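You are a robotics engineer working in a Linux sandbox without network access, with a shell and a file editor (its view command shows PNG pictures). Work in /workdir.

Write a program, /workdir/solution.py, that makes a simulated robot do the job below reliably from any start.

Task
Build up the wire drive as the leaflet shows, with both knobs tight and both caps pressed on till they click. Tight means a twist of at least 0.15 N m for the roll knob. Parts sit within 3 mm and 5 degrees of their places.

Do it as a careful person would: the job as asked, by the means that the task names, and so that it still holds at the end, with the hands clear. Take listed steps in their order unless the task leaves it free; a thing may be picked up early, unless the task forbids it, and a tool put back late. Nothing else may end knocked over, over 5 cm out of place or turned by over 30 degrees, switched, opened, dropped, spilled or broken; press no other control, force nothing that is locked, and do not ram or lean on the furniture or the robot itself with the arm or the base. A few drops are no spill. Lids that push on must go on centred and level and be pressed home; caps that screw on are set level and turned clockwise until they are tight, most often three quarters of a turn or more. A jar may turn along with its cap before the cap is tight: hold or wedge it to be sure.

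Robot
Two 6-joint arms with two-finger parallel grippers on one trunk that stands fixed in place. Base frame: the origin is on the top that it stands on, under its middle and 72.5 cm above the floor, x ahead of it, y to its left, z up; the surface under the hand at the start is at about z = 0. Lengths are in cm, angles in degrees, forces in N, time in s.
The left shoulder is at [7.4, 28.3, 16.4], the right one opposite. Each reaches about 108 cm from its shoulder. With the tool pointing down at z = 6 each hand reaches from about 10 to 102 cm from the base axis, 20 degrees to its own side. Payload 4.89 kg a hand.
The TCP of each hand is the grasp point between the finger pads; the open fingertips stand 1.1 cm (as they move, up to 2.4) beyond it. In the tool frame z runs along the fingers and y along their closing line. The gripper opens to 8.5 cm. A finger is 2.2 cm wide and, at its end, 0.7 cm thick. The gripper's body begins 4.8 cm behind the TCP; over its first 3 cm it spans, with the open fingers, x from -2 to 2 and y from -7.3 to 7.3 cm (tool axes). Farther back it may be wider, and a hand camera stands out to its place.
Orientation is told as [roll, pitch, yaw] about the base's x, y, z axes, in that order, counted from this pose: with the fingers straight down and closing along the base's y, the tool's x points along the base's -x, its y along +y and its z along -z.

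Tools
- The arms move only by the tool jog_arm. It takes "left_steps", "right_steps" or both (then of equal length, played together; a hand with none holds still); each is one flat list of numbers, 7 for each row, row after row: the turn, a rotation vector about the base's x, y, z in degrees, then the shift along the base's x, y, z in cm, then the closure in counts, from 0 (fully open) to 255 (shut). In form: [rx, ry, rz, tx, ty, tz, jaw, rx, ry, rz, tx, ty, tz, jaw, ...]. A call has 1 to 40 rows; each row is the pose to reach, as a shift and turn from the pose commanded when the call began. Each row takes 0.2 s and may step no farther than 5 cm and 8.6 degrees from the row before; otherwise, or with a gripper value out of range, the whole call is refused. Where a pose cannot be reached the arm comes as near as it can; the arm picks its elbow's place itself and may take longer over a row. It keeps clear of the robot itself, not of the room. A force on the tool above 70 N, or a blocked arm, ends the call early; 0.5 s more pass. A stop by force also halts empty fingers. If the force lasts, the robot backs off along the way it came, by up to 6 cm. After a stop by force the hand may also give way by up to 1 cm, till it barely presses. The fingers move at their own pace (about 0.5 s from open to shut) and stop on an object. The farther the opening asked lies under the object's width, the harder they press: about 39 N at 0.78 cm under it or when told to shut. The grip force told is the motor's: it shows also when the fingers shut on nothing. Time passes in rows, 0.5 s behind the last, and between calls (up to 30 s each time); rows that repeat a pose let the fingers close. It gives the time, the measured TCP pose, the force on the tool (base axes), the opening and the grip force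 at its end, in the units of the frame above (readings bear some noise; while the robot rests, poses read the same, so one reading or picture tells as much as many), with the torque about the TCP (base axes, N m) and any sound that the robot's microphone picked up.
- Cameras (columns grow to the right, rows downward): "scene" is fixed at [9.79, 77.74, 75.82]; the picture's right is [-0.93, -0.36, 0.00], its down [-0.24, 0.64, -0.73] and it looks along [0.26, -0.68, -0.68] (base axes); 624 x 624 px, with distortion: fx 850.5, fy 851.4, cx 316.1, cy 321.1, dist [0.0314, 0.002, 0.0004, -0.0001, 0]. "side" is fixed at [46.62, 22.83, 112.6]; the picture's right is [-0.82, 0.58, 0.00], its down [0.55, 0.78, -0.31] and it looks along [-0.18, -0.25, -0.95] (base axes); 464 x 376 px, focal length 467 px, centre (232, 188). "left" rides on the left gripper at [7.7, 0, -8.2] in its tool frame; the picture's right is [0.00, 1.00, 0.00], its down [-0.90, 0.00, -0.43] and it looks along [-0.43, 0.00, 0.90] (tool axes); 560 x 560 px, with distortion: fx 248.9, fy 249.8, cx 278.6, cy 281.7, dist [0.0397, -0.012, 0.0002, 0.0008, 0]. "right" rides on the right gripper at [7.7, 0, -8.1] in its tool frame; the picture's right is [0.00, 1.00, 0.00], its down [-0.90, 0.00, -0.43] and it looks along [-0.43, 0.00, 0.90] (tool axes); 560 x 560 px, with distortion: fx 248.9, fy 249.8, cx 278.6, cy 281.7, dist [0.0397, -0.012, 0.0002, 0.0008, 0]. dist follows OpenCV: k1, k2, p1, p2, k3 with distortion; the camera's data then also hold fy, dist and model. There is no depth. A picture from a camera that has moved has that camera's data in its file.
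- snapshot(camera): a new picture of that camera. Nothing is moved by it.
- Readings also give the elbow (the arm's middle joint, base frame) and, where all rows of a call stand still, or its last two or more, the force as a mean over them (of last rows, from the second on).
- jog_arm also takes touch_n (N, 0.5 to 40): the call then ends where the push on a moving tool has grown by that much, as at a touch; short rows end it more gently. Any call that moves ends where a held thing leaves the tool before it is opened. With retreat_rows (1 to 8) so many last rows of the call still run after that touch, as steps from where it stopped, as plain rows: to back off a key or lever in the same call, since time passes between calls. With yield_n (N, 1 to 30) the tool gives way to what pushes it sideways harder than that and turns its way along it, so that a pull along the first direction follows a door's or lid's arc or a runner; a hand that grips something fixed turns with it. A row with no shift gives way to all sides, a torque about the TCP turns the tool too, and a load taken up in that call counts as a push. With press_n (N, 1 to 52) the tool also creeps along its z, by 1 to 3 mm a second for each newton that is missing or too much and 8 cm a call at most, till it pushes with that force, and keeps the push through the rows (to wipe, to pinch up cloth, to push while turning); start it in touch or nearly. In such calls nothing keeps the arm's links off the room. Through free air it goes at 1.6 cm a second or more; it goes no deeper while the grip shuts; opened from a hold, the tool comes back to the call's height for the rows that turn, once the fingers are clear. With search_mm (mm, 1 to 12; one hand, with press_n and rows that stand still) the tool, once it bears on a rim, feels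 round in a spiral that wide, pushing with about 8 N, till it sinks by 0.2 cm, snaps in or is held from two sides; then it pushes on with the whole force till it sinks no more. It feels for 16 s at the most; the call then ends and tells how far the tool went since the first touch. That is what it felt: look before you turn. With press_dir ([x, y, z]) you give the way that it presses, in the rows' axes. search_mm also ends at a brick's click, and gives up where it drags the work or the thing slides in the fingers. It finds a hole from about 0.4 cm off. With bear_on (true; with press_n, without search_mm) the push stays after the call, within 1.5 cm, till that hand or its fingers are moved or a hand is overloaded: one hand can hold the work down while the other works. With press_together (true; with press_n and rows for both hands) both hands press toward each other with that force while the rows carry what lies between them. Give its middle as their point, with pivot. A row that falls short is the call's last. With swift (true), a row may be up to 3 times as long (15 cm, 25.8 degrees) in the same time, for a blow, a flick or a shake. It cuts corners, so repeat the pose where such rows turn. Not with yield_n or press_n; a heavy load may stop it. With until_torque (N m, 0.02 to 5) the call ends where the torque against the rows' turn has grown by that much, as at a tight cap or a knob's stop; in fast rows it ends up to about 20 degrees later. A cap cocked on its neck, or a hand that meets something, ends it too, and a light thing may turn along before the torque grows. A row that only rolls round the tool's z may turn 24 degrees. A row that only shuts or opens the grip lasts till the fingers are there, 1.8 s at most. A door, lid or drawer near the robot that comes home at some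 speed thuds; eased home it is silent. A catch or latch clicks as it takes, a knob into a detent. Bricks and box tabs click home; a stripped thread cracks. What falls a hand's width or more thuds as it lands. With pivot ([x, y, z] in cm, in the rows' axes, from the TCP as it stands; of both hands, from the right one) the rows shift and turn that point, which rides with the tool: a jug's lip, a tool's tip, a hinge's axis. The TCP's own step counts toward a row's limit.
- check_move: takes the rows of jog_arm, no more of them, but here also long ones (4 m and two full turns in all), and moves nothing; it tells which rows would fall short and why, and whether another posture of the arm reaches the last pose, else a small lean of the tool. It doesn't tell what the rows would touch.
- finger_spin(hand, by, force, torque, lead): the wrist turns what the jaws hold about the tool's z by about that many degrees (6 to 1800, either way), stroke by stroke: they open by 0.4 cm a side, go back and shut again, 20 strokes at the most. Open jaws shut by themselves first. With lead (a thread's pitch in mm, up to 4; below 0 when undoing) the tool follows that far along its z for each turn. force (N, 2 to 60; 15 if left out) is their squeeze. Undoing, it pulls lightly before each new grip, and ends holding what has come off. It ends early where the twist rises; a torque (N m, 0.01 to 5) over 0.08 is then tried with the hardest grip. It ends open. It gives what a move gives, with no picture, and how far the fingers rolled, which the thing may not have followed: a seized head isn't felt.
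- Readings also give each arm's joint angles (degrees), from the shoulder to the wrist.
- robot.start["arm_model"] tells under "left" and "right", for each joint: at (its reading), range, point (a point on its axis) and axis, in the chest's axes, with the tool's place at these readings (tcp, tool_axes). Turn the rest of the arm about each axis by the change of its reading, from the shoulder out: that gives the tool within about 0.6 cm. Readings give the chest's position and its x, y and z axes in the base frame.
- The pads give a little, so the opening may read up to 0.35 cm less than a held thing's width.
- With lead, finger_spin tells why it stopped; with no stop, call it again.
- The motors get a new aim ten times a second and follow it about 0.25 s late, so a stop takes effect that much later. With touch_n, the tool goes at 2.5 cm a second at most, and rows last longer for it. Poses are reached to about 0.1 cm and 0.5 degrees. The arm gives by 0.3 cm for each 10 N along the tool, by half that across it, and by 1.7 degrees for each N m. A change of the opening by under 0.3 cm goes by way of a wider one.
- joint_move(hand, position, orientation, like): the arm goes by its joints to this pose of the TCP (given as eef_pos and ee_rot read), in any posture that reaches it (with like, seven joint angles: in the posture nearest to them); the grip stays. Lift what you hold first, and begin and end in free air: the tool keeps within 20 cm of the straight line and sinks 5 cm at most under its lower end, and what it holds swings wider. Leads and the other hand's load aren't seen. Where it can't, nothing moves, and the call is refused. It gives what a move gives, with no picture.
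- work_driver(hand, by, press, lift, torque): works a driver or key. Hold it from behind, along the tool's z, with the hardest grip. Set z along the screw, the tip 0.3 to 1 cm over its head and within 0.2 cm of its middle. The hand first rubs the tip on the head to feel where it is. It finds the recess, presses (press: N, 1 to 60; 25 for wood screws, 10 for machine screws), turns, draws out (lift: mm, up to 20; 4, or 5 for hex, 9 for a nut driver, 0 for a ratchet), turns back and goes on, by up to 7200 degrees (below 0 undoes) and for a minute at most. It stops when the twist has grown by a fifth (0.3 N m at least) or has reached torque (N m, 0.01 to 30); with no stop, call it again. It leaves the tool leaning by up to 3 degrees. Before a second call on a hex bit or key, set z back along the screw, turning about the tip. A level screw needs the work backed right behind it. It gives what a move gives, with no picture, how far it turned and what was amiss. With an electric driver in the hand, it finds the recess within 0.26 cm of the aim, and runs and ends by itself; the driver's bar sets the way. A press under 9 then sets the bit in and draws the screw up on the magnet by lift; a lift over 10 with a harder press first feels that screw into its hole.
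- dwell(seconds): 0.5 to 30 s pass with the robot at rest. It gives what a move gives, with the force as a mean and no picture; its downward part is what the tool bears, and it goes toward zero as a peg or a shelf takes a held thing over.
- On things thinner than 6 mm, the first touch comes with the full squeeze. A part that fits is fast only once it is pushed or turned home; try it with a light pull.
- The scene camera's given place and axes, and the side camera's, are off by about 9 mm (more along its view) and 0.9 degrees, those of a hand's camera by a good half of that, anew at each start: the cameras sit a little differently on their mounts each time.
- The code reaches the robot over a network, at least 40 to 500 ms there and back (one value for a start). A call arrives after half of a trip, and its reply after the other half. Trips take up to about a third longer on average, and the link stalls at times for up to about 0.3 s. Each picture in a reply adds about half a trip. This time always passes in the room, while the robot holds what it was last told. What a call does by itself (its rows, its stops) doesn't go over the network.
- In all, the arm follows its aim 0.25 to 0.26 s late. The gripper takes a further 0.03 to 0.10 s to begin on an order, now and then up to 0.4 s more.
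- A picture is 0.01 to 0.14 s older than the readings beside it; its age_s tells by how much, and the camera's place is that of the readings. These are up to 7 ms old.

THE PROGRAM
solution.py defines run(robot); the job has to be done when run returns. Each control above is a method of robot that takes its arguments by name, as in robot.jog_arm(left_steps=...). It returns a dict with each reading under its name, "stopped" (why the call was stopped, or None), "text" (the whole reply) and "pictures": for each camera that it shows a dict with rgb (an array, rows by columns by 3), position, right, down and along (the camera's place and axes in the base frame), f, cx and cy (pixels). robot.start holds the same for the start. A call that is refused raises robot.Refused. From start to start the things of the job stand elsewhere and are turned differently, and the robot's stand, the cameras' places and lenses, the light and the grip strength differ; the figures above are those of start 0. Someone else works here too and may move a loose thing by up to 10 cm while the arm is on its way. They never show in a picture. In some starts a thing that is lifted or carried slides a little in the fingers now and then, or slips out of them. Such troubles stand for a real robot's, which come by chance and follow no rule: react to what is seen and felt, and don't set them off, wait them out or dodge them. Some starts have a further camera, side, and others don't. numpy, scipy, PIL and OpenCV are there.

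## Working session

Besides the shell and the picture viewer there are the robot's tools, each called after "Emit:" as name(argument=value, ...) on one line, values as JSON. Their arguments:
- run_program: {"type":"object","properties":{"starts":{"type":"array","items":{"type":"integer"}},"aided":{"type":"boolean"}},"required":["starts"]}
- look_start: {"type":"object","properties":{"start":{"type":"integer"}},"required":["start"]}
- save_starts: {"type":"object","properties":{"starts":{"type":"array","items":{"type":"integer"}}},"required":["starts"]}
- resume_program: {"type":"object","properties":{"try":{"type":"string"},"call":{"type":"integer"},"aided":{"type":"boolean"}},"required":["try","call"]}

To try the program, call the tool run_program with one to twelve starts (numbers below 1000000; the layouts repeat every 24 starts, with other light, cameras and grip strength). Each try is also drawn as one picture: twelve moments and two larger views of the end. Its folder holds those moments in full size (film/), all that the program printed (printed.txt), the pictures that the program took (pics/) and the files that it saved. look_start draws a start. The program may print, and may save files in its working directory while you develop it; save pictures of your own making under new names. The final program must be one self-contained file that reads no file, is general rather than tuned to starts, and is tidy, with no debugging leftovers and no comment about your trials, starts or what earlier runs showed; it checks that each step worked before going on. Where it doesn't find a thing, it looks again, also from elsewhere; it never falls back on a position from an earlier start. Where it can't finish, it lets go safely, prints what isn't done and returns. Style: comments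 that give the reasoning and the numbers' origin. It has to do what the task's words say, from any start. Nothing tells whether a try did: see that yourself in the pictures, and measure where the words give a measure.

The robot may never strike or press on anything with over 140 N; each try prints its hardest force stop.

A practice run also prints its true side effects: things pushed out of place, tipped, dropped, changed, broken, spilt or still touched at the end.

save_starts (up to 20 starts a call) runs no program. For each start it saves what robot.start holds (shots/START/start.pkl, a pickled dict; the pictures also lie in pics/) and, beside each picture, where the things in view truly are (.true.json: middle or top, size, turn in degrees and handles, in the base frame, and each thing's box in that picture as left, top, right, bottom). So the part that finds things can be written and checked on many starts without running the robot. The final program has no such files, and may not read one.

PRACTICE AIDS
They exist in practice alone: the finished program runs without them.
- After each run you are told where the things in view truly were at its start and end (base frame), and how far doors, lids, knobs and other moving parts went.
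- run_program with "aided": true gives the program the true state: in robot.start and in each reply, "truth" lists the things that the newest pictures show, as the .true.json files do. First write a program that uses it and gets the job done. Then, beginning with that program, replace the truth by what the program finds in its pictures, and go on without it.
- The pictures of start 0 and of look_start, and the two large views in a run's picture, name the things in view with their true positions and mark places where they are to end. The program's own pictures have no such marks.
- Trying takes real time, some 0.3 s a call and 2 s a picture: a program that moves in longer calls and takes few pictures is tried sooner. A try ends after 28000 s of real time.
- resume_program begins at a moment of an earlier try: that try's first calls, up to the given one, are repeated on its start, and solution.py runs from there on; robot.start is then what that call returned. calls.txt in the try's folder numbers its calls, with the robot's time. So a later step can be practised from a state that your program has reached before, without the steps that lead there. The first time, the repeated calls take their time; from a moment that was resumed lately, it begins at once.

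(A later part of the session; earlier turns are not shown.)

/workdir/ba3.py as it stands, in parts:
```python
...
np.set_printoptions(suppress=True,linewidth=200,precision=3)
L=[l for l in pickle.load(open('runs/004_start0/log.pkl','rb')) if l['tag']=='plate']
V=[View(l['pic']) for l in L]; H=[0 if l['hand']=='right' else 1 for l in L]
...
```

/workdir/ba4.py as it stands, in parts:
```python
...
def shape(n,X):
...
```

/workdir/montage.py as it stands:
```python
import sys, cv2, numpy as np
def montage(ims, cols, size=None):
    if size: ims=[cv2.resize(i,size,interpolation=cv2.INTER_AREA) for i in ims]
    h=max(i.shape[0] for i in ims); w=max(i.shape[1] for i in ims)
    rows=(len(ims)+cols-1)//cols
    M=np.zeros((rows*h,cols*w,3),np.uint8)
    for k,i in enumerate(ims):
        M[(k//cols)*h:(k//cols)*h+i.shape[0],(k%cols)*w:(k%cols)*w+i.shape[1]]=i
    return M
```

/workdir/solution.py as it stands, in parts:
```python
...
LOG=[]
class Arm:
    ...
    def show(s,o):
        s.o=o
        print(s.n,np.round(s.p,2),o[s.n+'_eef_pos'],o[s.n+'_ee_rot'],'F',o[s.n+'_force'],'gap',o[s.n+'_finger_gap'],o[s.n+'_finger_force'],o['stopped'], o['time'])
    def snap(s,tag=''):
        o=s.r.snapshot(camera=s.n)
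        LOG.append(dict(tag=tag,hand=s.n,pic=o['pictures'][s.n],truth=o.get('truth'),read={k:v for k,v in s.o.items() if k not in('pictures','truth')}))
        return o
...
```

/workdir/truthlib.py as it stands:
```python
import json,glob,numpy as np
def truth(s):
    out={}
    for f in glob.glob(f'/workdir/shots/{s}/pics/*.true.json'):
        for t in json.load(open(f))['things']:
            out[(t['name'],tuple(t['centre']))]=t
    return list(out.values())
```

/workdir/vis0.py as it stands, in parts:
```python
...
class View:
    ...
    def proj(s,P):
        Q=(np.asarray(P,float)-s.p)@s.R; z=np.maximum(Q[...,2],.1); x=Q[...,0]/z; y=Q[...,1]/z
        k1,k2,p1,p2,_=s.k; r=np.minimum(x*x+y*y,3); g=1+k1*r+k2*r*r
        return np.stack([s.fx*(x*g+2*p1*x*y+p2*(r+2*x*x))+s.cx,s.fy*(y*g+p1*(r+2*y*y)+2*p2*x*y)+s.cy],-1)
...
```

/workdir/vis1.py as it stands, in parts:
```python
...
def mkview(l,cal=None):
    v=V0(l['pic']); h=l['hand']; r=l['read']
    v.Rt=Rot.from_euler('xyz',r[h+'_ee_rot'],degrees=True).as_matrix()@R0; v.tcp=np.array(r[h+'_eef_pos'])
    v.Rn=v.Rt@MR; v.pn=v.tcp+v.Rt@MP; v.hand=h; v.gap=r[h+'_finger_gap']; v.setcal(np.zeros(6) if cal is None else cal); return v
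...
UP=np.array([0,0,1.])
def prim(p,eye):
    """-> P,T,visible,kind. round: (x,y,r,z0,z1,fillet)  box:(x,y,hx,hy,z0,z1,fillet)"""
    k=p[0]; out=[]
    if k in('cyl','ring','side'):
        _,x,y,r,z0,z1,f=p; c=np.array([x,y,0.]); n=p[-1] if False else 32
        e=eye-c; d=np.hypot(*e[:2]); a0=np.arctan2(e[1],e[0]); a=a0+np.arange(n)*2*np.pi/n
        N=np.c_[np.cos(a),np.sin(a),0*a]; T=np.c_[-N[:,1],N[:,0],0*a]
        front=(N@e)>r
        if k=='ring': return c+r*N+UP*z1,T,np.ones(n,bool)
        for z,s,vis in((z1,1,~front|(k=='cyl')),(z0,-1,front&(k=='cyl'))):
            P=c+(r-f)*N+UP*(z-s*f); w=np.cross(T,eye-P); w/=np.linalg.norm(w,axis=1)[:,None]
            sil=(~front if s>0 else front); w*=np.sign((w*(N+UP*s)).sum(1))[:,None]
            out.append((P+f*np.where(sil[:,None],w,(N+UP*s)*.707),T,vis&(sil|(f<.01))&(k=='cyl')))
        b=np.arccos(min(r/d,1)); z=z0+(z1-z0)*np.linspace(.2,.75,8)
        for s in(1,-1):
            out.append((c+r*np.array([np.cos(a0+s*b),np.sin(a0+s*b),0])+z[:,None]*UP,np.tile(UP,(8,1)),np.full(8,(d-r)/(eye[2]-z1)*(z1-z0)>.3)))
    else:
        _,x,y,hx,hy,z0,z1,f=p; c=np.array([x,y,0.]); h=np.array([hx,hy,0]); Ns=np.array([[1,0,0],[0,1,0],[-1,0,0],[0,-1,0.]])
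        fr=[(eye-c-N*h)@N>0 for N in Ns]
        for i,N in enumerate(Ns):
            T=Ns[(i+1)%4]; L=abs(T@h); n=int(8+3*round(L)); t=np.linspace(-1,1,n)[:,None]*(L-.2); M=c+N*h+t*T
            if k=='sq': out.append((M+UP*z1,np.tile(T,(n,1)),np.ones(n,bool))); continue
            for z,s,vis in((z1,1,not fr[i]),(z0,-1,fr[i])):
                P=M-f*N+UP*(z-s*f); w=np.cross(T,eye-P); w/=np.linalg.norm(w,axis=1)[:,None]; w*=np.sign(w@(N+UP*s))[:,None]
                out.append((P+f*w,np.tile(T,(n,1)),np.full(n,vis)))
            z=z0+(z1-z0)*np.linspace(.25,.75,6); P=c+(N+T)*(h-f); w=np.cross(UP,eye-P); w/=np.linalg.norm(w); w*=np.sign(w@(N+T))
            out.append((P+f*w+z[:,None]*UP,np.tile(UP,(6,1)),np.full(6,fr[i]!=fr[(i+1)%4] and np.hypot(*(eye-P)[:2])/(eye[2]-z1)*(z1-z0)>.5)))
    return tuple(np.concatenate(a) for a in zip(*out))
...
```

View /workdir/v/a.png

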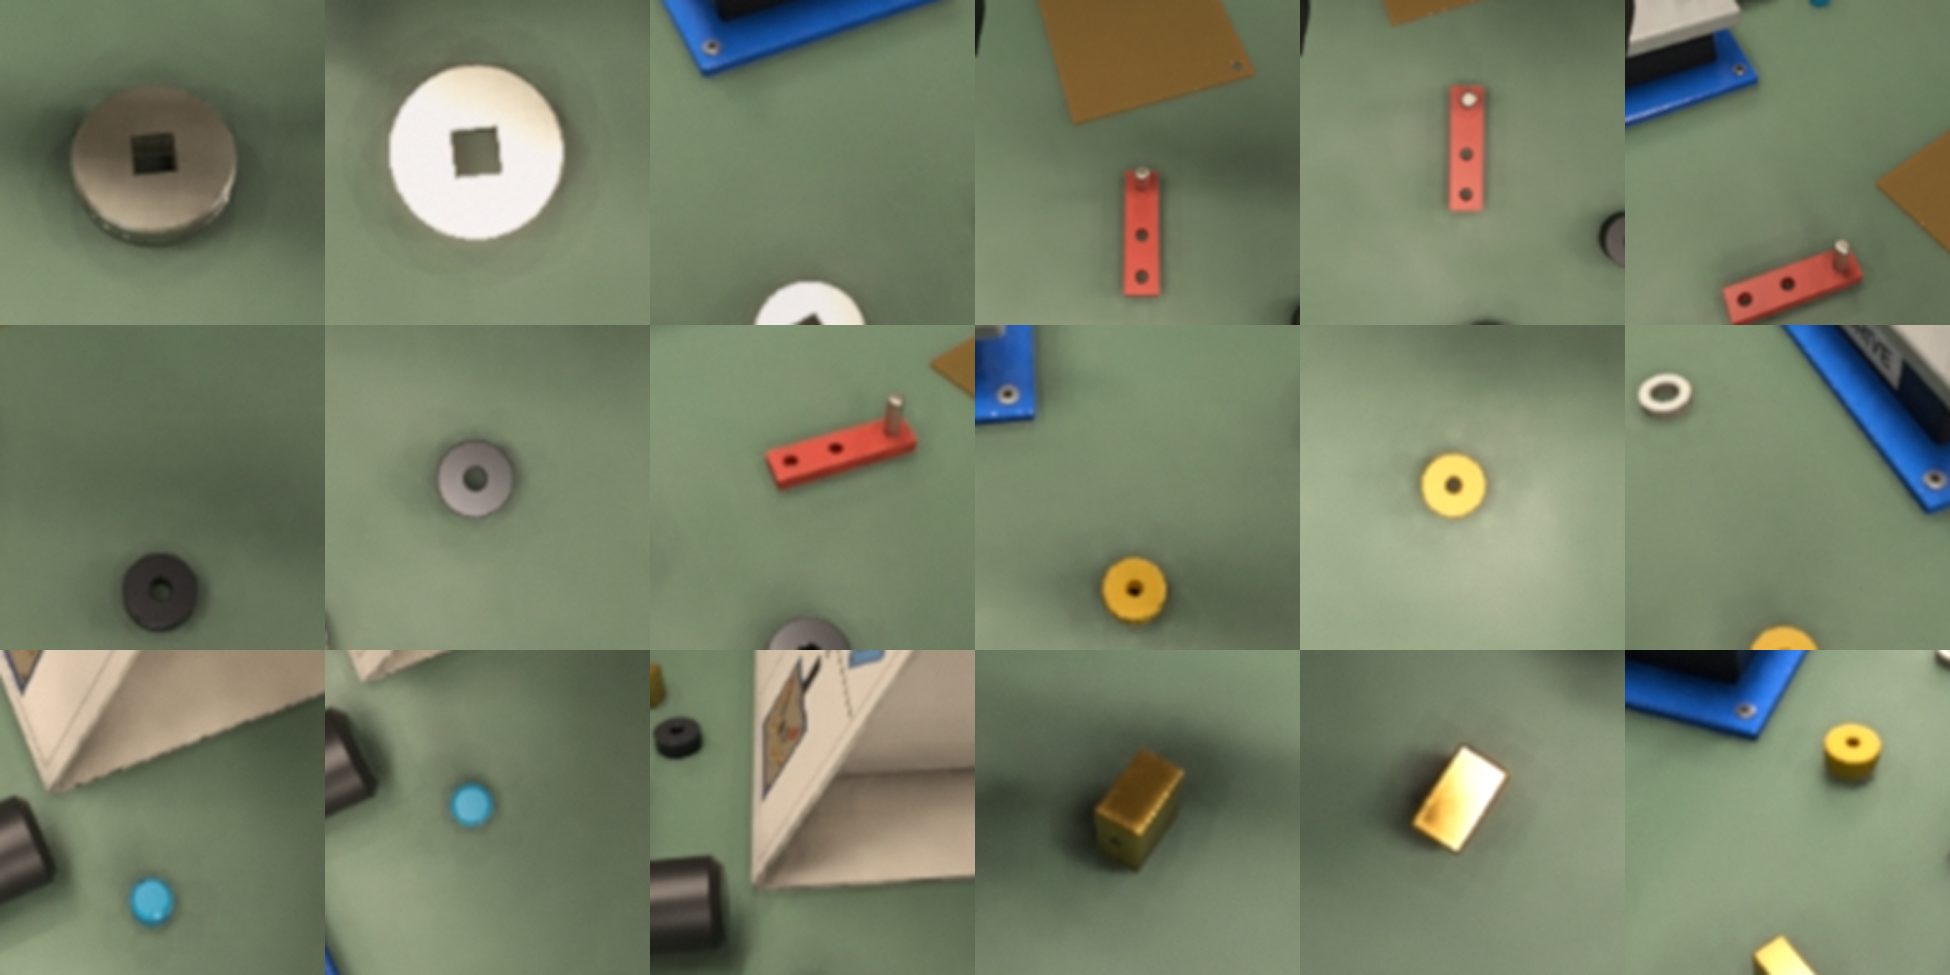

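```bash
cd /workdir; sed -i 's/n=int(8+3\*round(L))/n=(8 if L<1.5 else 16 if L<4.5 else 36)/' vis1.py; rm -f ba4.pkl; time python3 ba4.py 6 '(5,4,3,2,2)'; python3 ba4.py 11 '(2,2,2,1.5)'
```

```text
5 24450 0.34988067269215906
4 24975 0.3038290094956554
3 24886 0.283208541797068
2 24938 0.2681404939154042
2 24921 0.2683476157995324
{'a': 6.682, 'b': 10.445, 'zt': 5.992, 'zb': 4.771, 'f': 0.164, 'Ba': 7.605, 'Bb': 10.885, 'Bz': 0.914, 'Bx': -0.011, 'px': -5.265, 'py': 9.397, 'pr': 0.583, 'pz': 10.85, 'bx': 5.033, 'sx': -2.795, 'sy': 3.701, 'sh': 0.499, 'sz': 7.876, 'ax': 2.581, 'ay': 5.845, 'ar': 0.289, 'cx': 3.993, 'cy': 7.526, 'sp_r': 1.279, 'sp_h': 0.749, 'dr_r': 1.936, 'dr_h': 0.511, 'pr_r': 1.469, 'pr_h': 0.449, 'kn_r': 1.186, 'kn_h': 0.323, 'cp_r': 0.872, 'g_a': 0.967, 'g_b': 0.573, 'a_a': 3.379, 'a_b': 0.888, 'a_z': 0.779, 'a_h1': 2.501, 'a_h2': 0.306, 'a_hr': 0.332, 'a_ax': -2.507, 'a_ar': 0.389, 'G_a': 10.3, 'G_b': 6.011, 'G_z': 0.364, 'G_x': 9.41, 'G_y': -5.107, 'G_hr': 0.336, 'G_kx': -0.029, 'G_ky': 0.002, 'G_kr': 1.162}
{'right': array([ 0.237, -0.362, -0.021, -0.001, -0.006, -0.002,  0.   ,  0.   ,  0.   ,  0.   ,  0.   ]), 'left': array([ 0.33 , -0.243, -0.022,  0.004,  0.001, -0.005,  0.   ,  0.   ,  0.   ,  0.   ,  0.   ])}
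[30.762 -0.013  0.   ]
plate [-0.088 -0.013] 0.0; wire guide [-0.042 -0.008] 0.5; wire guide [-0.003  0.065] -0.1; wire guide [-0.03  -0.035] 0.9; roll spacer [-0.018  0.016] 0.0; drive roll [ 0.009 -0.037] 0.2; pressure arm [0.035 0.008] 0.5; pressure roll [ 0.034 -0.054] 0.0; roll spacer [ 0.027 -0.063] -0.0; drive roll [-0.037  0.037] -0.3; pressure arm [-0.001 -0.029] -0.1; pressure roll [0.014 0.033] -0.0; drive guard [-0.025  0.048] 0.3; roll knob [-0.039  0.03 ] 0.0; axle cap [0.083 0.068] 0.0; roll knob [-0.037 -0.026] -0.0; axle cap [-0.038 -0.032] -0.0; [-0.004  0.001] [0.035 0.041]
2 24931 0.2664306702407965
2 24926 0.26621061493709736
2 24928 0.2653936168797421
1.5 25063 0.26074761090383997
{'a': 6.679, 'b': 10.442, 'zt': 5.99, 'zb': 4.772, 'f': 0.156, 'Ba': 7.623, 'Bb': 10.886, 'Bz': 0.906, 'Bx': -0.009, 'px': -5.264, 'py': 9.396, 'pr': 0.584, 'pz': 10.85, 'bx': 5.033, 'sx': -2.795, 'sy': 3.701, 'sh': 0.5, 'sz': 7.879, 'ax': 2.581, 'ay': 5.846, 'ar': 0.291, 'cx': 3.993, 'cy': 7.527, 'sp_r': 1.28, 'sp_h': 0.749, 'dr_r': 1.936, 'dr_h': 0.51, 'pr_r': 1.469, 'pr_h': 0.45, 'kn_r': 1.186, 'kn_h': 0.323, 'cp_r': 0.872, 'g_a': 0.969, 'g_b': 0.575, 'a_a': 3.384, 'a_b': 0.888, 'a_z': 0.777, 'a_h1': 2.498, 'a_h2': 0.304, 'a_hr': 0.331, 'a_ax': -2.508, 'a_ar': 0.39, 'G_a': 10.304, 'G_b': 6.014, 'G_z': 0.357, 'G_x': 9.408, 'G_y': -5.11, 'G_hr': 0.336, 'G_kx': -0.026, 'G_ky': -0.0, 'G_kr': 1.163}
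{'right': array([ 0.234, -0.368, -0.013, -0.001, -0.006, -0.002, -0.   , -0.037,  0.022, -0.   ,  0.001]), 'left': array([ 0.342, -0.225, -0.056,  0.003,  0.001, -0.005,  0.001,  0.192,  0.436,  0.   , -0.   ])}
[30.761 -0.012  0.   ]
plate [-0.089 -0.012] 0.0; wire guide [-0.045 -0.009] 0.6; wire guide [-0.005  0.068] -0.0; wire guide [-0.026 -0.037] 0.8; roll spacer [-0.016  0.017] 0.0; drive roll [ 0.009 -0.037] 0.1; pressure arm [0.037 0.006] 0.5; pressure roll [ 0.034 -0.057] 0.0; roll spacer [ 0.03  -0.062] 0.0; drive roll [-0.036  0.038] -0.3; pressure arm [-0.005 -0.028] -0.0; pressure roll [0.015 0.035] -0.0; drive guard [-0.023  0.048] 0.3; roll knob [-0.036  0.029] 0.0; axle cap [0.087 0.073] 0.0; roll knob [-0.035 -0.024] 0.0; axle cap [-0.037 -0.031] -0.0; [-0.003  0.002] [0.035 0.042]
real	0m31.947s
user	0m32.043s
sys	0m0.528s
```

```bash
cd /workdir; cat > ov.py <<'E'
from vis1 import *
from montage import *
X,poses,cal=pickle.load(open('ba4.pkl','rb'))
L=[l for l in pickle.load(open('runs/004_start0/log.pkl','rb')) if l['tag']=='plate']
V=[mkview(l,cal[l['hand']]) for l in L]; O=np.r_[poses[0,:2],0]
def ortho(vs,c,h,z,k=90):
    g=np.arange(-h,h,1/k); P=np.stack(np.broadcast_arrays(c[0]-g[:,None],c[1]-g[None,:],z),-1)+O
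    ims=[cv2.remap(v.im,*[a.astype(np.float32) for a in np.moveaxis(v.proj(P),-1,0)],cv2.INTER_CUBIC) for v in vs]
    im=np.mean(ims,0)[:,:,::-1]; lo,hi=np.percentile(im,[.3,99.7]); im=np.clip((im-lo)/(hi-lo)*255,0,255).astype(np.uint8).copy()
    return im,lambda x,y:(int((c[1]-y+h)*k),int((c[0]-x+h)*k))
def side(v,c,z0=5.8,z1=9.6,k=90,h=.9):
    d=(O+[*c,0]-v.p)[:2]; d/=np.linalg.norm(d); t=np.array([-d[1],d[0],0]); g=np.arange(-h,h,1/k); z=np.arange(z1,z0,-1/k)
    P=O+[*c,0]+g[None,:,None]*t+z[:,None,None]*UP
    im=np.clip(cv2.remap(v.im,*[a.astype(np.float32) for a in np.moveaxis(v.proj(P),-1,0)],cv2.INTER_CUBIC)*1.2,0,255).astype(np.uint8)[:,:,::-1].copy()
    for zz in np.arange(np.ceil(z0*2)/2,z1,.5): y=int((z1-zz)*k); cv2.line(im,(0,y),(12,y),(0,255,255)); cv2.putText(im,str(zz),(14,y+4),0,.4,(0,255,255))
    return im
ims=[]
for y in (8,0,-8):
    for z in (6.0,6.4):
        im,f=ortho([v for v in V[:11]+V[12:23]],(-.8,y),1.8,z)
        for a,b in ((.6,1),): cv2.rectangle(im,f(-.78+a,y+b),f(-.78-a,y-b),(0,0,255))
        ims.append(im)
top=montage(ims,6)
S=[side(V[i],c,*zz) for c,zz in (((-2.8,3.7),()),((2.58,5.85),()),((3.99,7.53),()),((-5.27,9.4),(9,12.8))) for i in (2,4,21)]
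bot=montage(S,12)
w=max(top.shape[1],bot.shape[1]); cv2.imwrite('v/a.png',np.vstack([np.pad(a,((0,0),(0,w-a.shape[1]),(0,0))) for a in (top,bot)]))
E
python3 ov.py
```

```text
(no output)
```

View /workdir/v/a.png

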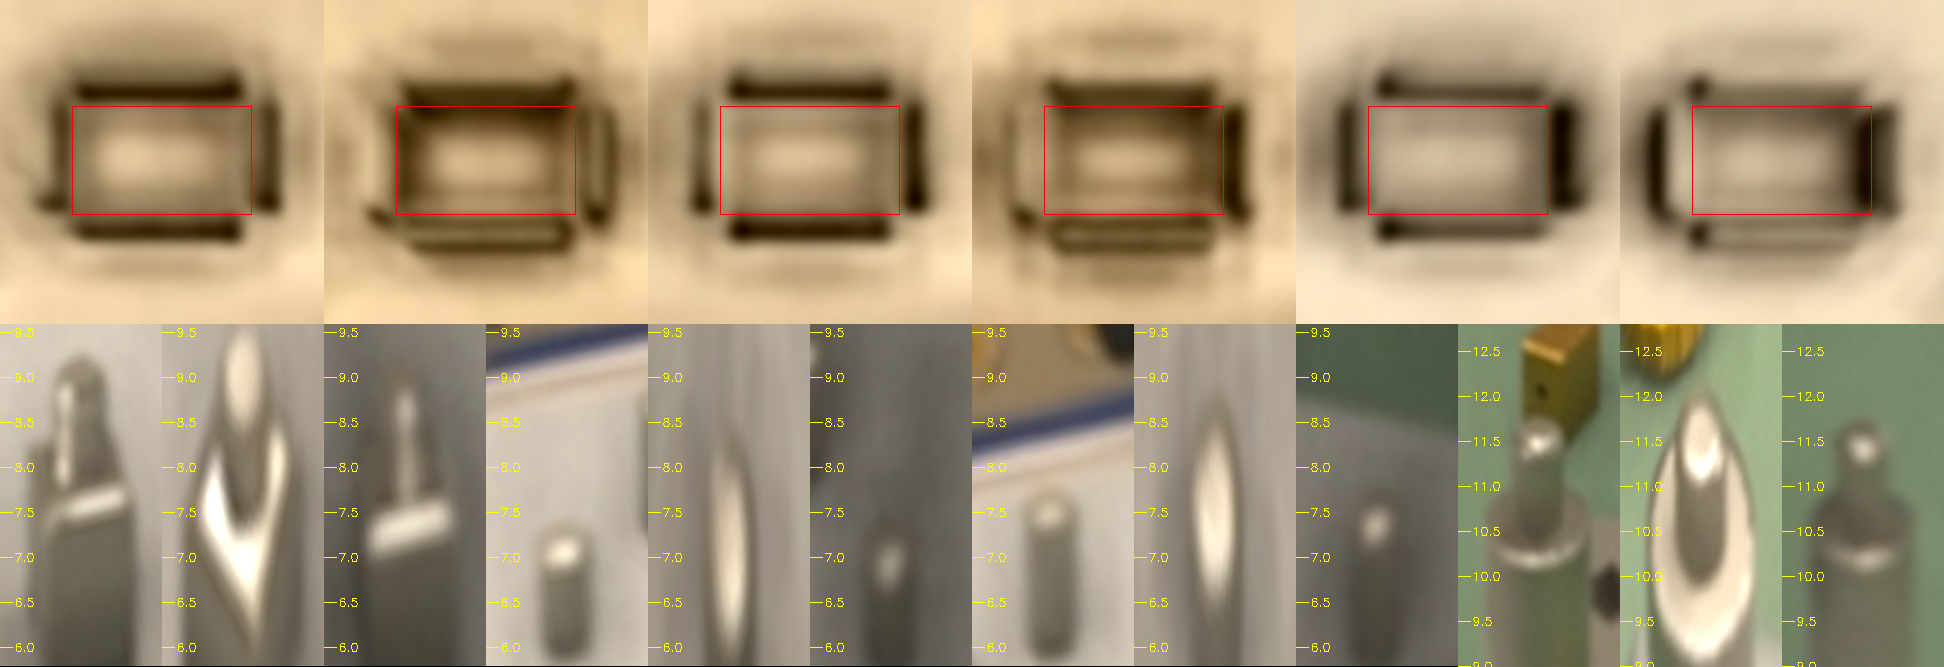

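```bash
cd /workdir; cat devlib.txt > solution.py; cat >> solution.py <<'E'
def run(robot):
    import io,contextlib
    out={}
    for name,T in (('right',np.array([30,-4,16.])),('left',np.array([30,4,16.]))):
        A=Arm(robot,name)
        cmd=A.p.copy()
        def path(pts,**kw):
            rows=[]
            for p in pts: rows+=[0,0,0]+list(np.array(p)-cmd)+[0]
            o=robot.jog_arm(**{name+'_steps':[float(x) for x in rows]},**kw); cmd[:]=pts[-1]
            return np.array(o[name+'_eef_pos']),o
        def line(p,n): return [cmd+(p-cmd)*(i+1)/n for i in range(n)]
        path(line(T+[0,0,6],16))
        rng=np.random.default_rng(0)
        for mode in ('plain','slow','dither','diag','touch'):
            E=[]
            for k in range(6):
                t=T+rng.uniform(-3,3,3)*[1,1,0]
                path(line(t+[0,0,2],3))
                if mode=='plain': p,o=path(line(t,2))
                if mode=='slow': p,o=path(line(t,12))
                if mode=='touch': p,o=path(line(t,10),touch_n=10)
                if mode=='dither': p,o=path([t+np.array([np.cos(i*1.57),np.sin(i*1.57),0])*.4*(1-i/12)+[0,0,2*(1-i/12)] for i in range(1,13)])
                if mode=='diag': path([t+[.6,.6,1]]*2); p,o=path(line(t,6))
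                E.append(p-t)
            print(name,mode,(np.array(E)*10).round(1).tolist())
        for k in range(6):
            t=T+rng.uniform(-3,3,3)*[1,1,0]; p,o=path(line(t,4)); E=[p-t]
            for j in range(6):
                p,o=path([cmd+(t-p)*(1 if k<3 else .6)]); E.append(p-t)
            print(name,'iter',(np.array(E)[:,:2]*10).round(1).tolist())
        for k in range(4):
            t=T+rng.uniform(-3,3,3)*[1,1,0]; p,o=path(line(t+[0,0,3],4)); E=[p-t]
            for j in range(6):
                p,o=path(line(cmd+(t-p)*[1,1,0]-[0,0,.5],3)); E.append(p-t)
            print(name,'iterdown',(np.array(E)[:,:2]*10).round(1).tolist())
        path(line(np.array([35,T[1]*8,35]),14))
E
```

```text
(no output)
```

Emit:
run_program(starts=[0])

```text
start 0: the program ran to its end; ended at 419 s after 276 calls; force stops 0; side effects: none; picture: runs/006_start0/film.png
truly, at the start (base frame, cm): wire guide middle [35.4, 25.8, 1.2], turned -77.0 degrees; wire guide middle [17.5, 22.4, 1.2], turned -33.0 degrees; wire guide middle [37.9, 21.1, 1.2], turned 71.0 degrees; roll spacer middle [26.6, 21.8, 0.4], turned -59.0 degrees; drive roll middle [32.4, 17.4, 0.6], turned 1.0 degrees; pressure arm middle [11.0, 11.8, 1.5], turned -116.0 degrees; pressure roll middle [40.0, 15.6, 0.6], turned 32.0 degrees; roll spacer middle [15.2, 0.9, 0.4], turned 17.0 degrees; drive roll middle [21.9, -25.9, 0.6], turned -174.0 degrees; pressure arm middle [33.7, -25.6, 1.5], turned 175.0 degrees; pressure roll middle [27.9, -34.3, 0.6], turned 45.0 degrees; drive guard middle [52.1, -25.8, 1.4], turned 12.0 degrees; roll knob middle [18.5, 10.9, 0.8], turned 13.0 degrees; axle cap middle [3.4, 12.6, 0.7], turned -160.0 degrees; roll knob middle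 [14.5, -14.7, 0.8], turned 111.0 degrees; axle cap middle [46.5, -3.9, 0.7], turned 105.0 degrees
truly, at the end (base frame, cm): wire guide middle [35.4, 25.8, 1.2], turned -77.0 degrees; wire guide middle [17.5, 22.4, 1.2], turned -33.0 degrees; wire guide middle [37.9, 21.1, 1.2], turned 71.0 degrees; roll spacer middle [26.6, 21.8, 0.4], turned -59.0 degrees; drive roll middle [32.4, 17.4, 0.6], turned 1.0 degrees; pressure arm middle [11.0, 11.8, 1.5], turned -116.0 degrees; pressure roll middle [40.0, 15.6, 0.6], turned 32.0 degrees; roll spacer middle [15.2, 0.9, 0.4], turned 17.0 degrees; drive roll middle [21.9, -25.9, 0.6], turned -174.0 degrees; pressure arm middle [33.7, -25.6, 1.5], turned 175.0 degrees; pressure roll middle [27.9, -34.3, 0.6], turned 45.0 degrees; drive guard middle [52.1, -25.8, 1.4], turned 12.0 degrees; roll knob middle [18.5, 10.9, 0.8], turned 13.0 degrees; axle cap middle [3.4, 12.6, 0.7], turned -160.0 degrees; roll knob middle [14.5, -14.7, 0.8], turned 111.0 degrees; axle cap middle [46.5, -3.9, 0.7], turned 105.0 degrees
]
right iter [[0.6, -0.8], [-0.7, -0.2], [0.4, 0.3], [-0.7, -0.4], [-0.0, 1.2], [0.4, 0.4], [-0.5, 0.0]]
right iter [[-1.5, 0.1], [-1.0, -0.6], [0.1, 0.7], [0.1, 0.4], [0.2, 0.5], [0.2, 0.5], [0.6, -0.5]]
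right iter [[-0.8, 1.1], [0.6, 0.3], [0.5, 0.3], [-0.5, -0.0], [-0.5, -0.0], [-0.2, -0.9], [-0.6, -0.1]]
right iter [[-1.4, 0.7], [-0.4, -0.5], [0.4, -0.2], [0.2, 0.7], [0.5, -0.2], [0.6, -0.4], [-0.8, 0.4]]
right iterdown [[0.1, -2.0], [-0.5, 2.7], [0.6, -0.1], [-0.9, 0.3], [0.7, -0.0], [-0.6, -0.7], [0.1, 0.2]]
right iterdown [[-1.2, -0.2], [1.5, 0.5], [-0.5, -0.4], [-0.0, 0.8], [-1.0, 0.0], [0.4, -0.1], [-0.6, -0.6]]
right iterdown [[-0.2, -0.2], [-0.2, -0.1], [0.0, 0.1], [0.3, 1.1], [-0.9, -0.6], [0.3, 0.8], [-0.6, -0.1]]
right iterdown [[0.4, 0.1], [0.0, 0.1], [-0.8, 0.6], [-0.3, -0.3], [-0.6, 0.8], [-0.1, -0.3], [1.5, 0.4]]
left plain [[-0.2, 0.5, -1.1], [-0.2, 0.2, 0.0], [-1.7, -0.6, -0.4], [0.4, 0.1, 1.1], [-0.9, 1.2, -0.2], [0.9, -1.1, -0.6]]
left slow [[-0.9, -0.6, -0.3], [-0.4, -1.0, 1.0], [0.2, 0.2, -0.4], [0.5, 0.1, -0.3], [-0.5, 1.3, -0.3], [0.3, 0.4, 0.1]]
left dither [[-0.3, -0.3, 0.1], [-0.7, 0.2, 0.0], [-0.7, -1.1, 0.9], [-0.6, -0.7, -0.4], [0.4, 0.6, -1.0], [0.5, -0.1, -0.4]]
left diag [[0.5, 0.3, 0.1], [-0.5, -0.3, -0.9], [-0.3, 0.9, -0.8], [0.7, 0.3, -0.3], [-0.2, 0.2, 0.5], [0.8, -0.7, 0.3]]
left touch [[0.2, -0.1, -0.2], [-0.1, 0.1, -0.1], [-0.2, -0.8, 0.1], [-0.2, -0.5, 0.7], [-0.4, -0.9, -0.3], [0.3, 0.4, -0.7]]
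left iter [[0.6, -0.4], [-0.0, 0.4], [-0.0, 0.2], [0.1, 0.4], [-0.6, -0.9], [-0.0, 0.4], [0.4, -0.5]]
left iter [[0.4, -0.3], [-0.7, 0.5], [-0.3, -0.7], [0.7, 1.0], [-0.0, -0.4], [-0.3, 0.4], [-0.0, 0.3]]
left iter [[-1.1, 1.2], [0.4, -0.5], [0.4, -0.5], [0.2, 0.6], [-0.9, 0.3], [0.5, -1.0], [0.5, 0.1]]
left iter [[-1.1, 0.6], [0.3, -0.3], [0.3, -0.3], [0.2, 0.2], [0.2, 0.1], [-1.2, 0.5], [-1.2, 0.5]]
left iter [[-1.3, 1.2], [-1.2, 0.1], [0.4, -0.5], [-0.4, 0.7], [-0.3, 0.4], [1.2, -0.3], [0.1, -0.4]]
left iter [[-1.9, 1.3], [-0.3, 0.8], [-0.3, -0.1], [-0.3, -0.1], [-0.3, -0.1], [0.5, -0.1], [0.4, -0.1]]
left iterdown [[-1.2, -0.0], [-0.3, 0.7], [0.7, 0.9], [-0.3, -0.6], [-0.0, 0.1], [-0.3, 0.2], [0.6, -1.4]]
left iterdown [[-0.7, -1.1], [-1.1, 1.9], [-0.2, -0.6], [0.4, -0.2], [0.4, 0.2], [-0.1, 1.2], [-0.7, -0.2]]
left iterdown [[-2.0, 1.0], [1.2, 0.0], [0.2, -0.7], [-0.9, 0.0], [2.0, 0.8], [-1.1, -0.3], [-0.8, 0.6]]
left iterdown [[0.1, 0.8], [-0.4, -0.6], [-0.8, 1.3], [-0.1, -0.9], [0.2, 0.5], [0.7, 0.2], [-0.5, -0.3]]
```

```bash
cd /workdir; cat $(ls -d runs/* | tail -1)/printed.txt | tr -d ' '
```

```text
rightplain[[0.8,0.4,0.6],[-1.0,-0.7,1.5],[-0.5,0.4,1.7],[-0.0,0.7,0.0],[0.3,-0.1,0.3],[-0.4,-0.2,0.6]]
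rightslow[[0.1,-0.2,-0.8],[-0.1,0.6,-0.3],[-0.2,0.5,-0.7],[1.7,0.4,-0.5],[0.4,-0.0,0.2],[-0.8,0.5,1.3]]
rightdither[[-0.9,-1.3,0.1],[0.2,0.2,0.1],[-0.5,-0.7,-0.5],[-0.9,0.7,-0.8],[0.7,-0.1,-0.7],[-0.7,-0.5,0.8]]
rightdiag[[0.2,0.1,-0.5],[-1.1,0.1,0.2],[0.3,-0.9,0.2],[0.2,-0.5,-0.4],[1.0,1.5,-0.4],[0.5,-0.1,1.2]]
righttouch[[-0.6,0.3,-0.5],[-0.1,0.1,-0.3],[0.1,-0.0,-0.2],[0.7,0.8,1.2],[-0.5,-0.8,1.0],[-1.8,0.6,0.0]]
rightiter[[-0.0,1.0],[-0.7,-0.3],[0.2,-0.1],[0.6,-0.4],[-0.2,0.3],[0.4,-0.4],[0.5,-0.3]]
rightiter[[0.1,-1.0],[0.4,1.3],[-0.5,-0.7],[0.2,0.5],[-1.2,-0.2],[-0.2,0.1],[-0.2,-0.1]]
rightiter[[0.6,-0.8],[-0.7,-0.2],[0.4,0.3],[-0.7,-0.4],[-0.0,1.2],[0.4,0.4],[-0.5,0.0]]
rightiter[[-1.5,0.1],[-1.0,-0.6],[0.1,0.7],[0.1,0.4],[0.2,0.5],[0.2,0.5],[0.6,-0.5]]
rightiter[[-0.8,1.1],[0.6,0.3],[0.5,0.3],[-0.5,-0.0],[-0.5,-0.0],[-0.2,-0.9],[-0.6,-0.1]]
rightiter[[-1.4,0.7],[-0.4,-0.5],[0.4,-0.2],[0.2,0.7],[0.5,-0.2],[0.6,-0.4],[-0.8,0.4]]
rightiterdown[[0.1,-2.0],[-0.5,2.7],[0.6,-0.1],[-0.9,0.3],[0.7,-0.0],[-0.6,-0.7],[0.1,0.2]]
rightiterdown[[-1.2,-0.2],[1.5,0.5],[-0.5,-0.4],[-0.0,0.8],[-1.0,0.0],[0.4,-0.1],[-0.6,-0.6]]
rightiterdown[[-0.2,-0.2],[-0.2,-0.1],[0.0,0.1],[0.3,1.1],[-0.9,-0.6],[0.3,0.8],[-0.6,-0.1]]
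rightiterdown[[0.4,0.1],[0.0,0.1],[-0.8,0.6],[-0.3,-0.3],[-0.6,0.8],[-0.1,-0.3],[1.5,0.4]]
leftplain[[-0.2,0.5,-1.1],[-0.2,0.2,0.0],[-1.7,-0.6,-0.4],[0.4,0.1,1.1],[-0.9,1.2,-0.2],[0.9,-1.1,-0.6]]
leftslow[[-0.9,-0.6,-0.3],[-0.4,-1.0,1.0],[0.2,0.2,-0.4],[0.5,0.1,-0.3],[-0.5,1.3,-0.3],[0.3,0.4,0.1]]
leftdither[[-0.3,-0.3,0.1],[-0.7,0.2,0.0],[-0.7,-1.1,0.9],[-0.6,-0.7,-0.4],[0.4,0.6,-1.0],[0.5,-0.1,-0.4]]
leftdiag[[0.5,0.3,0.1],[-0.5,-0.3,-0.9],[-0.3,0.9,-0.8],[0.7,0.3,-0.3],[-0.2,0.2,0.5],[0.8,-0.7,0.3]]
lefttouch[[0.2,-0.1,-0.2],[-0.1,0.1,-0.1],[-0.2,-0.8,0.1],[-0.2,-0.5,0.7],[-0.4,-0.9,-0.3],[0.3,0.4,-0.7]]
leftiter[[0.6,-0.4],[-0.0,0.4],[-0.0,0.2],[0.1,0.4],[-0.6,-0.9],[-0.0,0.4],[0.4,-0.5]]
leftiter[[0.4,-0.3],[-0.7,0.5],[-0.3,-0.7],[0.7,1.0],[-0.0,-0.4],[-0.3,0.4],[-0.0,0.3]]
leftiter[[-1.1,1.2],[0.4,-0.5],[0.4,-0.5],[0.2,0.6],[-0.9,0.3],[0.5,-1.0],[0.5,0.1]]
leftiter[[-1.1,0.6],[0.3,-0.3],[0.3,-0.3],[0.2,0.2],[0.2,0.1],[-1.2,0.5],[-1.2,0.5]]
leftiter[[-1.3,1.2],[-1.2,0.1],[0.4,-0.5],[-0.4,0.7],[-0.3,0.4],[1.2,-0.3],[0.1,-0.4]]
leftiter[[-1.9,1.3],[-0.3,0.8],[-0.3,-0.1],[-0.3,-0.1],[-0.3,-0.1],[0.5,-0.1],[0.4,-0.1]]
leftiterdown[[-1.2,-0.0],[-0.3,0.7],[0.7,0.9],[-0.3,-0.6],[-0.0,0.1],[-0.3,0.2],[0.6,-1.4]]
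leftiterdown[[-0.7,-1.1],[-1.1,1.9],[-0.2,-0.6],[0.4,-0.2],[0.4,0.2],[-0.1,1.2],[-0.7,-0.2]]
leftiterdown[[-2.0,1.0],[1.2,0.0],[0.2,-0.7],[-0.9,0.0],[2.0,0.8],[-1.1,-0.3],[-0.8,0.6]]
leftiterdown[[0.1,0.8],[-0.4,-0.6],[-0.8,1.3],[-0.1,-0.9],[0.2,0.5],[0.7,0.2],[-0.5,-0.3]]
```

```bash
cd /workdir; cat > proto.txt <<'E'
import numpy as np, pickle, re
from scipy.spatial.transform import Rotation as Rot
R0=np.diag([-1.,1,-1]); LOG=[]
STD=('time','chest','left_','right_')
class Arm:
    def __init__(s,robot,name):
        s.r=robot; s.n=name; s.p=np.array(robot.start[name+'_eef_pos']); s.yaw=robot.start[name+'_ee_rot'][2]; s.jaw=0; s.o=robot.start
    def go(s,p=None,yaw=None,gap=None,hold=0,step=4,say=None,z=None,**kw):
        if gap is not None: s.jaw=float(np.clip((8.52-gap)/.0336,0,255))
        if yaw is None: yaw=s.yaw
        p=s.p.copy() if p is None else np.array(p,float)
        if z is not None: p[2]=z
        d=p-s.p; a=yaw-s.yaw
        n=int(max(1,np.ceil(np.linalg.norm(d)/step),np.ceil(abs(a)/8)))
        rows=[]
        for i in range(1,n+1): rows+=[0,0,a*i/n]+list(d*i/n)+[s.jaw]
        rows+=rows[-7:]*hold
        o=s.r.jog_arm(**{s.n+'_steps':[float(x) for x in rows]},**kw)
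        s.p=p; s.yaw=yaw; s.o=o
        m=np.array(o[s.n+'_eef_pos'])
        if o['stopped'] or 'press_n' in kw: s.p[2]=m[2]
        if 'search_mm' in kw: s.p=m
        if np.linalg.norm(m-s.p)>.5: say='FAR'
        if say: s.show(o,say)
        return o
    def show(s,o,say):
        s.o=o; n=s.n
        ex=[l for l in o['text'].split('\n') if not l.startswith(STD) and 'joints allow' not in l]
        print(say,np.round(s.p,2),o[n+'_eef_pos'],o[n+'_ee_rot'],'F',o[n+'_force'],o[n+'_wrist_torque'],'gap',o[n+'_finger_gap'],o[n+'_finger_force'],o['time'],[e[:260].replace('the force on the tool changed by as much as was asked; the commanded pose now lies on the row\'s line, as far along as the tool got','touch') for e in ex])
    def snap(s,tag=''):
        o=s.r.snapshot(camera=s.n)
        LOG.append(dict(tag=tag,hand=s.n,pic=o['pictures'][s.n],truth=o.get('truth'),read={k:v for k,v in s.o.items() if k not in('pictures','truth')}))
def save(): pickle.dump(LOG,open('log.pkl','wb'))
def ext(g): return np.interp(g,[0,1.8,2.5,3.5,4.5,5.8,7.2,8.5],[2.42,2.41,2.38,2.3,2.18,1.93,1.55,1.08])
O=np.array([30.76,-.01,0])
# width, tip above the part's foot, seat z, first contact above seat
K=dict(guide=(1.2,.9,6,.5),guide2=(2,.9,6,.5),spacer=(2.6,.15,6,3),arm=(1.8,.15,6,1.6),drive=(4,.25,6.8,2.2),press=(3,.25,6.8,2.2),knob=(2.4,.55,8,1),cap=(1.8,.4,8,1),guard=(2.4,.9,10.6,1))
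def pick(A,k,xy,yaw):
    w,tip,_,_=K[k]
    A.go([*xy,15.5],yaw,gap=w+1.6,hold=1); A.snap(k+' pre')
    z=tip+ext(w); A.go(z=z+1); A.go(z=z,step=.3,touch_n=8); A.go(gap=-1,hold=2,say=k+' grip'); zz=A.o[A.n+'_eef_pos'][2]
    A.snap(k+' grip'); A.go(z=15.5,hold=1); A.snap(k+' lift'); return zz
def place(A,k,xy,yaw,zz):
    w,tip,seat,first=K[k]
    A.go([*(O[:2]+xy),15.5],yaw); A.go(z=seat+zz+first+.5,hold=1); A.snap(k+' over')
    print(k,'seat tcp z',seat+zz)
    A.go(z=seat+zz-.3,step=.15,touch_n=10,say=' down')
    if A.p[2]>seat+zz+.15 and k not in('knob','cap'):
        A.go(press_n=12,search_mm=4,hold=2,say=' search')
    if k=='knob':
        A.go(hold=2,say=' knob'); A.snap('knob on'); 
        for i in range(3):
            o=A.r.finger_spin(hand=A.n,by=1080,force=20,torque=.25,lead=1.0); A.show(o,' spin')
            if 'twist' in o['text'] : break
        A.p=np.array(o[A.n+'_eef_pos']); A.yaw=o[A.n+'_ee_rot'][2]
    if k=='cap':
        for f in (10,20,30,40): A.go(press_n=f,hold=5,say=' press%d'%f)
    A.go(gap=w+.5,hold=1,say=' open'); A.go(z=15.5,hold=1); A.go(gap=6,hold=1); A.snap(k+' done')
E
cat proto.txt > solution.py; cat >> solution.py <<'E'
def run(robot):
    L=Arm(robot,'left'); R=Arm(robot,'right')
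    L.go([35,32,35]); R.go([35,-32,30])
    def job(A,k,xy,y0,to,y1):
        B=R if A is L else L
        if abs(B.p[1])<30: B.go([35,32*(1 if B is L else -1),30],0)
        zz=pick(A,k,xy,y0); place(A,k,np.array(to),y1,zz); save()
    d=np.array([np.cos(np.radians(50)),np.sin(np.radians(50))]); g=np.array([3.99,7.53])-1.1*d
    def on(c,y): return np.array(c)+1.4*np.array([np.cos(np.radians(y)),np.sin(np.radians(y))])
    job(L,'guide',[35.36,25.79],-76.5,[-.8,8],-90)
    job(L,'guide',[17.5,22.46],-33,[-.8,0],-90)
    job(L,'guide2',[37.87,21.07],-18.5,[-.8,-8],0)
    job(L,'spacer',[26.58,21.82],-45,[-2.8,3.7],-90)
    job(R,'spacer',[15.23,.84],90,[-2.8,-3.7],90)
    job(R,'arm',on([33.7,-25.63],175),-5,g*[1,-1],130)
    job(L,'arm',on([11.04,11.81],-115.5),-115.5,g,50)
    job(L,'drive',[32.41,17.36],1.2,[-2.8,3.7],0)
    job(R,'drive',[21.86,-25.86],5.7,[-2.8,-3.7],0)
    job(R,'press',[27.91,-34.27],0,[.78,-3.7],-15)
    job(L,'press',[40.03,15.55],0,[.78,3.7],15)
    job(L,'knob',[18.46,10.93],0,[-2.8,3.7],0)
    job(R,'knob',[14.46,-14.73],30,[-2.8,-3.7],0)
    job(R,'cap',[46.46,-3.93],90,[.78,-3.7],0)
    L.go([15,12,20],-120)
    job(L,'cap',[3.44,12.64],-120,[.78,3.7],0)
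    job(R,'guard',[52.08,-25.75],12.3+90,[-.16,0],0)
    R.go([35,-32,30],0)
E
```

```text
(no output)
```

Emit:
run_program(starts=[0], aided=true)

```text
start 0: the program ran to its end; ended at 421 s after 286 calls; force stops 0; side effects: none; picture: runs/007_start0/film.png
truly, at the start (base frame, cm): wire guide middle [35.4, 25.8, 1.2], turned -77.0 degrees; wire guide middle [17.5, 22.4, 1.2], turned -33.0 degrees; wire guide middle [37.9, 21.1, 1.2], turned 71.0 degrees; roll spacer middle [26.6, 21.8, 0.4], turned -59.0 degrees; drive roll middle [32.4, 17.4, 0.6], turned 1.0 degrees; pressure arm middle [11.0, 11.8, 1.5], turned -116.0 degrees; pressure roll middle [40.0, 15.6, 0.6], turned 32.0 degrees; roll spacer middle [15.2, 0.9, 0.4], turned 17.0 degrees; drive roll middle [21.9, -25.9, 0.6], turned -174.0 degrees; pressure arm middle [33.7, -25.6, 1.5], turned 175.0 degrees; pressure roll middle [27.9, -34.3, 0.6], turned 45.0 degrees; drive guard middle [52.1, -25.8, 1.4], turned 12.0 degrees; roll knob middle [18.5, 10.9, 0.8], turned 13.0 degrees; axle cap middle [3.4, 12.6, 0.7], turned -160.0 degrees; roll knob middle [14.5, -14.7, 0.8], turned 111.0 degrees; axle cap middle [46.5, -3.9, 0.7], turned 105.0 degrees
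truly, at the end (base frame, cm): wire guide middle [30.0, 8.0, 7.2], turned -90.0 degrees; wire guide middle [17.5, 22.4, 1.2], turned -33.0 degrees; wire guide middle [37.9, 21.1, 1.2], turned 71.0 degrees; roll spacer middle [26.6, 21.8, 0.4], turned -59.0 degrees; drive roll middle [32.4, 17.4, 0.6], turned 1.0 degrees; pressure arm middle [11.0, 11.8, 1.5], turned -116.0 degrees; pressure roll middle [40.0, 15.6, 0.6], turned 32.0 degrees; roll spacer middle [28.0, -3.7, 6.4], turned 16.0 degrees; drive roll middle [21.9, -25.9, 0.6], turned -174.0 degrees; pressure arm middle [33.2, -5.6, 7.5], turned -50.0 degrees; pressure roll middle [27.9, -34.3, 0.6], turned 45.0 degrees; drive guard middle [51.3, -25.7, 1.4], turned 11.0 degrees; roll knob middle [18.5, 10.9, 0.8], turned 13.0 degrees; axle cap middle [31.7, 3.7, 6.7], turned -38.0 degrees; roll knob middle [14.5, -14.7, 0.8], turned 111.0 degrees; axle cap middle [31.6, -3.7, 8.7], turned 14.0 degrees
]
 press10 [31.54  3.69  8.89] [31.57, 3.7, 8.89] [0.2, 0.1, -0.4] F [-2.9, 2.5, 10.3] [0.1, 0.05, 0.0] gap 1.8 38.4 383.1 []
 press20 [31.54  3.69  8.88] [31.59, 3.69, 8.88] [0.1, 0.0, -0.5] F [-5.1, 4.2, 18.5] [0.11, 0.1, 0.0] gap 1.77 38.7 385.1 []
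 press30 [31.54  3.69  8.74] [31.62, 3.71, 8.74] [-0.3, -0.4, -0.2] F [-4.4, 1.3, 27.6] [0.08, 0.03, -0.07] gap 1.77 39.0 387.0 []
 press40 [31.54  3.69  8.41] [31.63, 3.69, 8.41] [-0.1, -0.4, -0.2] F [-4.9, 6.7, 41.1] [0.2, 0.17, -0.06] gap 1.77 38.9 389.0 []
 open [31.54  3.69  8.41] [31.63, 3.69, 8.42] [0.0, -0.4, -0.2] F [-0.9, 0.1, -0.1] [0.02, -0.01, -0.01] gap 2.37 0.1 391.5 []
FAR [31.54  3.69 15.5 ] [31.51, 3.71, 14.01] [-0.3, 0.0, -0.2] F [-0.7, 0.4, 0.2] [0.01, 0.01, 0.01] gap 2.37 0.1 392.8 []
FAR [31.54  3.69 15.5 ] [31.51, 3.71, 14.01] [-0.2, 0.0, -0.2] F [0.0, -0.3, 0.5] [0.0, 0.0, 0.02] gap 5.97 0.0 394.2 []
FAR [35. 32. 30.] [34.86, 31.99, 28.47] [-0.5, 0.0, -0.2] F [0.0, -0.5, -0.2] [0.03, 0.0, 0.03] gap 5.97 0.1 397.0 []
FAR [ 52.08 -25.75  15.5 ] [52.17, -25.75, 14.38] [0.3, -0.2, 102.3] F [0.4, 0.5, -0.1] [0.02, -0.01, -0.02] gap 4.02 0.1 400.6 []
FAR [ 52.08 -25.75   4.28] [52.48, -26.14, 3.18] [0.3, -0.3, 102.2] F [-0.7, -0.3, 0.1] [0.03, -0.02, -0.04] gap 4.02 0.1 402.3 []
guard grip [ 52.08 -25.75   2.64] [52.3, -25.82, 2.82] [0.0, -0.2, 102.2] F [1.2, -0.1, 3.0] [0.19, -0.02, -0.08] gap 2.39 38.6 405.5 []
FAR [ 3.060e+01 -1.000e-02  1.557e+01] [51.94, -25.62, 15.57] [0.2, -0.3, 102.2] F [0.7, 0.2, 0.0] [-0.01, -0.02, 0.01] gap 0.0 29.9 408.8 ['stopped in row 1 (right hand): the held thing left the tool; the commanded pose is now the measured one']
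FAR [ 3.060e+01 -1.000e-02  1.492e+01] [51.96, -25.61, 14.98] [0.2, -0.2, 102.2] F [-0.4, -0.8, -0.9] [0.02, 0.01, 0.02] gap 0.0 30.0 409.9 []
guard seat tcp z 13.42
FAR [ 3.060e+01 -1.000e-02  1.312e+01] [51.89, -25.54, 13.08] [0.2, -0.2, 102.2] F [-0.2, 0.2, -0.4] [0.01, -0.01, -0.05] gap 0.0 29.6 413.7 []
FAR [ 3.060e+01 -1.000e-02  1.312e+01] [51.9, -25.55, 13.08] [0.2, -0.2, 102.2] F [0.3, -0.1, -0.9] [0.04, 0.03, 0.01] gap 2.9 0.1 415.1 []
FAR [ 3.06e+01 -1.00e-02  1.55e+01] [51.82, -25.68, 15.29] [0.2, -0.2, 102.2] F [0.0, -0.5, 0.2] [0.01, 0.02, 0.03] gap 2.9 0.1 416.2 []
FAR [ 3.06e+01 -1.00e-02  1.55e+01] [51.82, -25.68, 15.28] [0.2, -0.2, 102.2] F [0.4, 0.3, -0.2] [-0.04, -0.03, -0.01] gap 6.03 0.0 417.7 []
FAR [ 35. -32.  30.] [56.19, -57.78, 29.87] [0.2, -0.4, 102.2] F [0.5, 0.8, -1.0] [-0.03, 0.02, 0.02] gap 6.03 0.1 420.6 []
```

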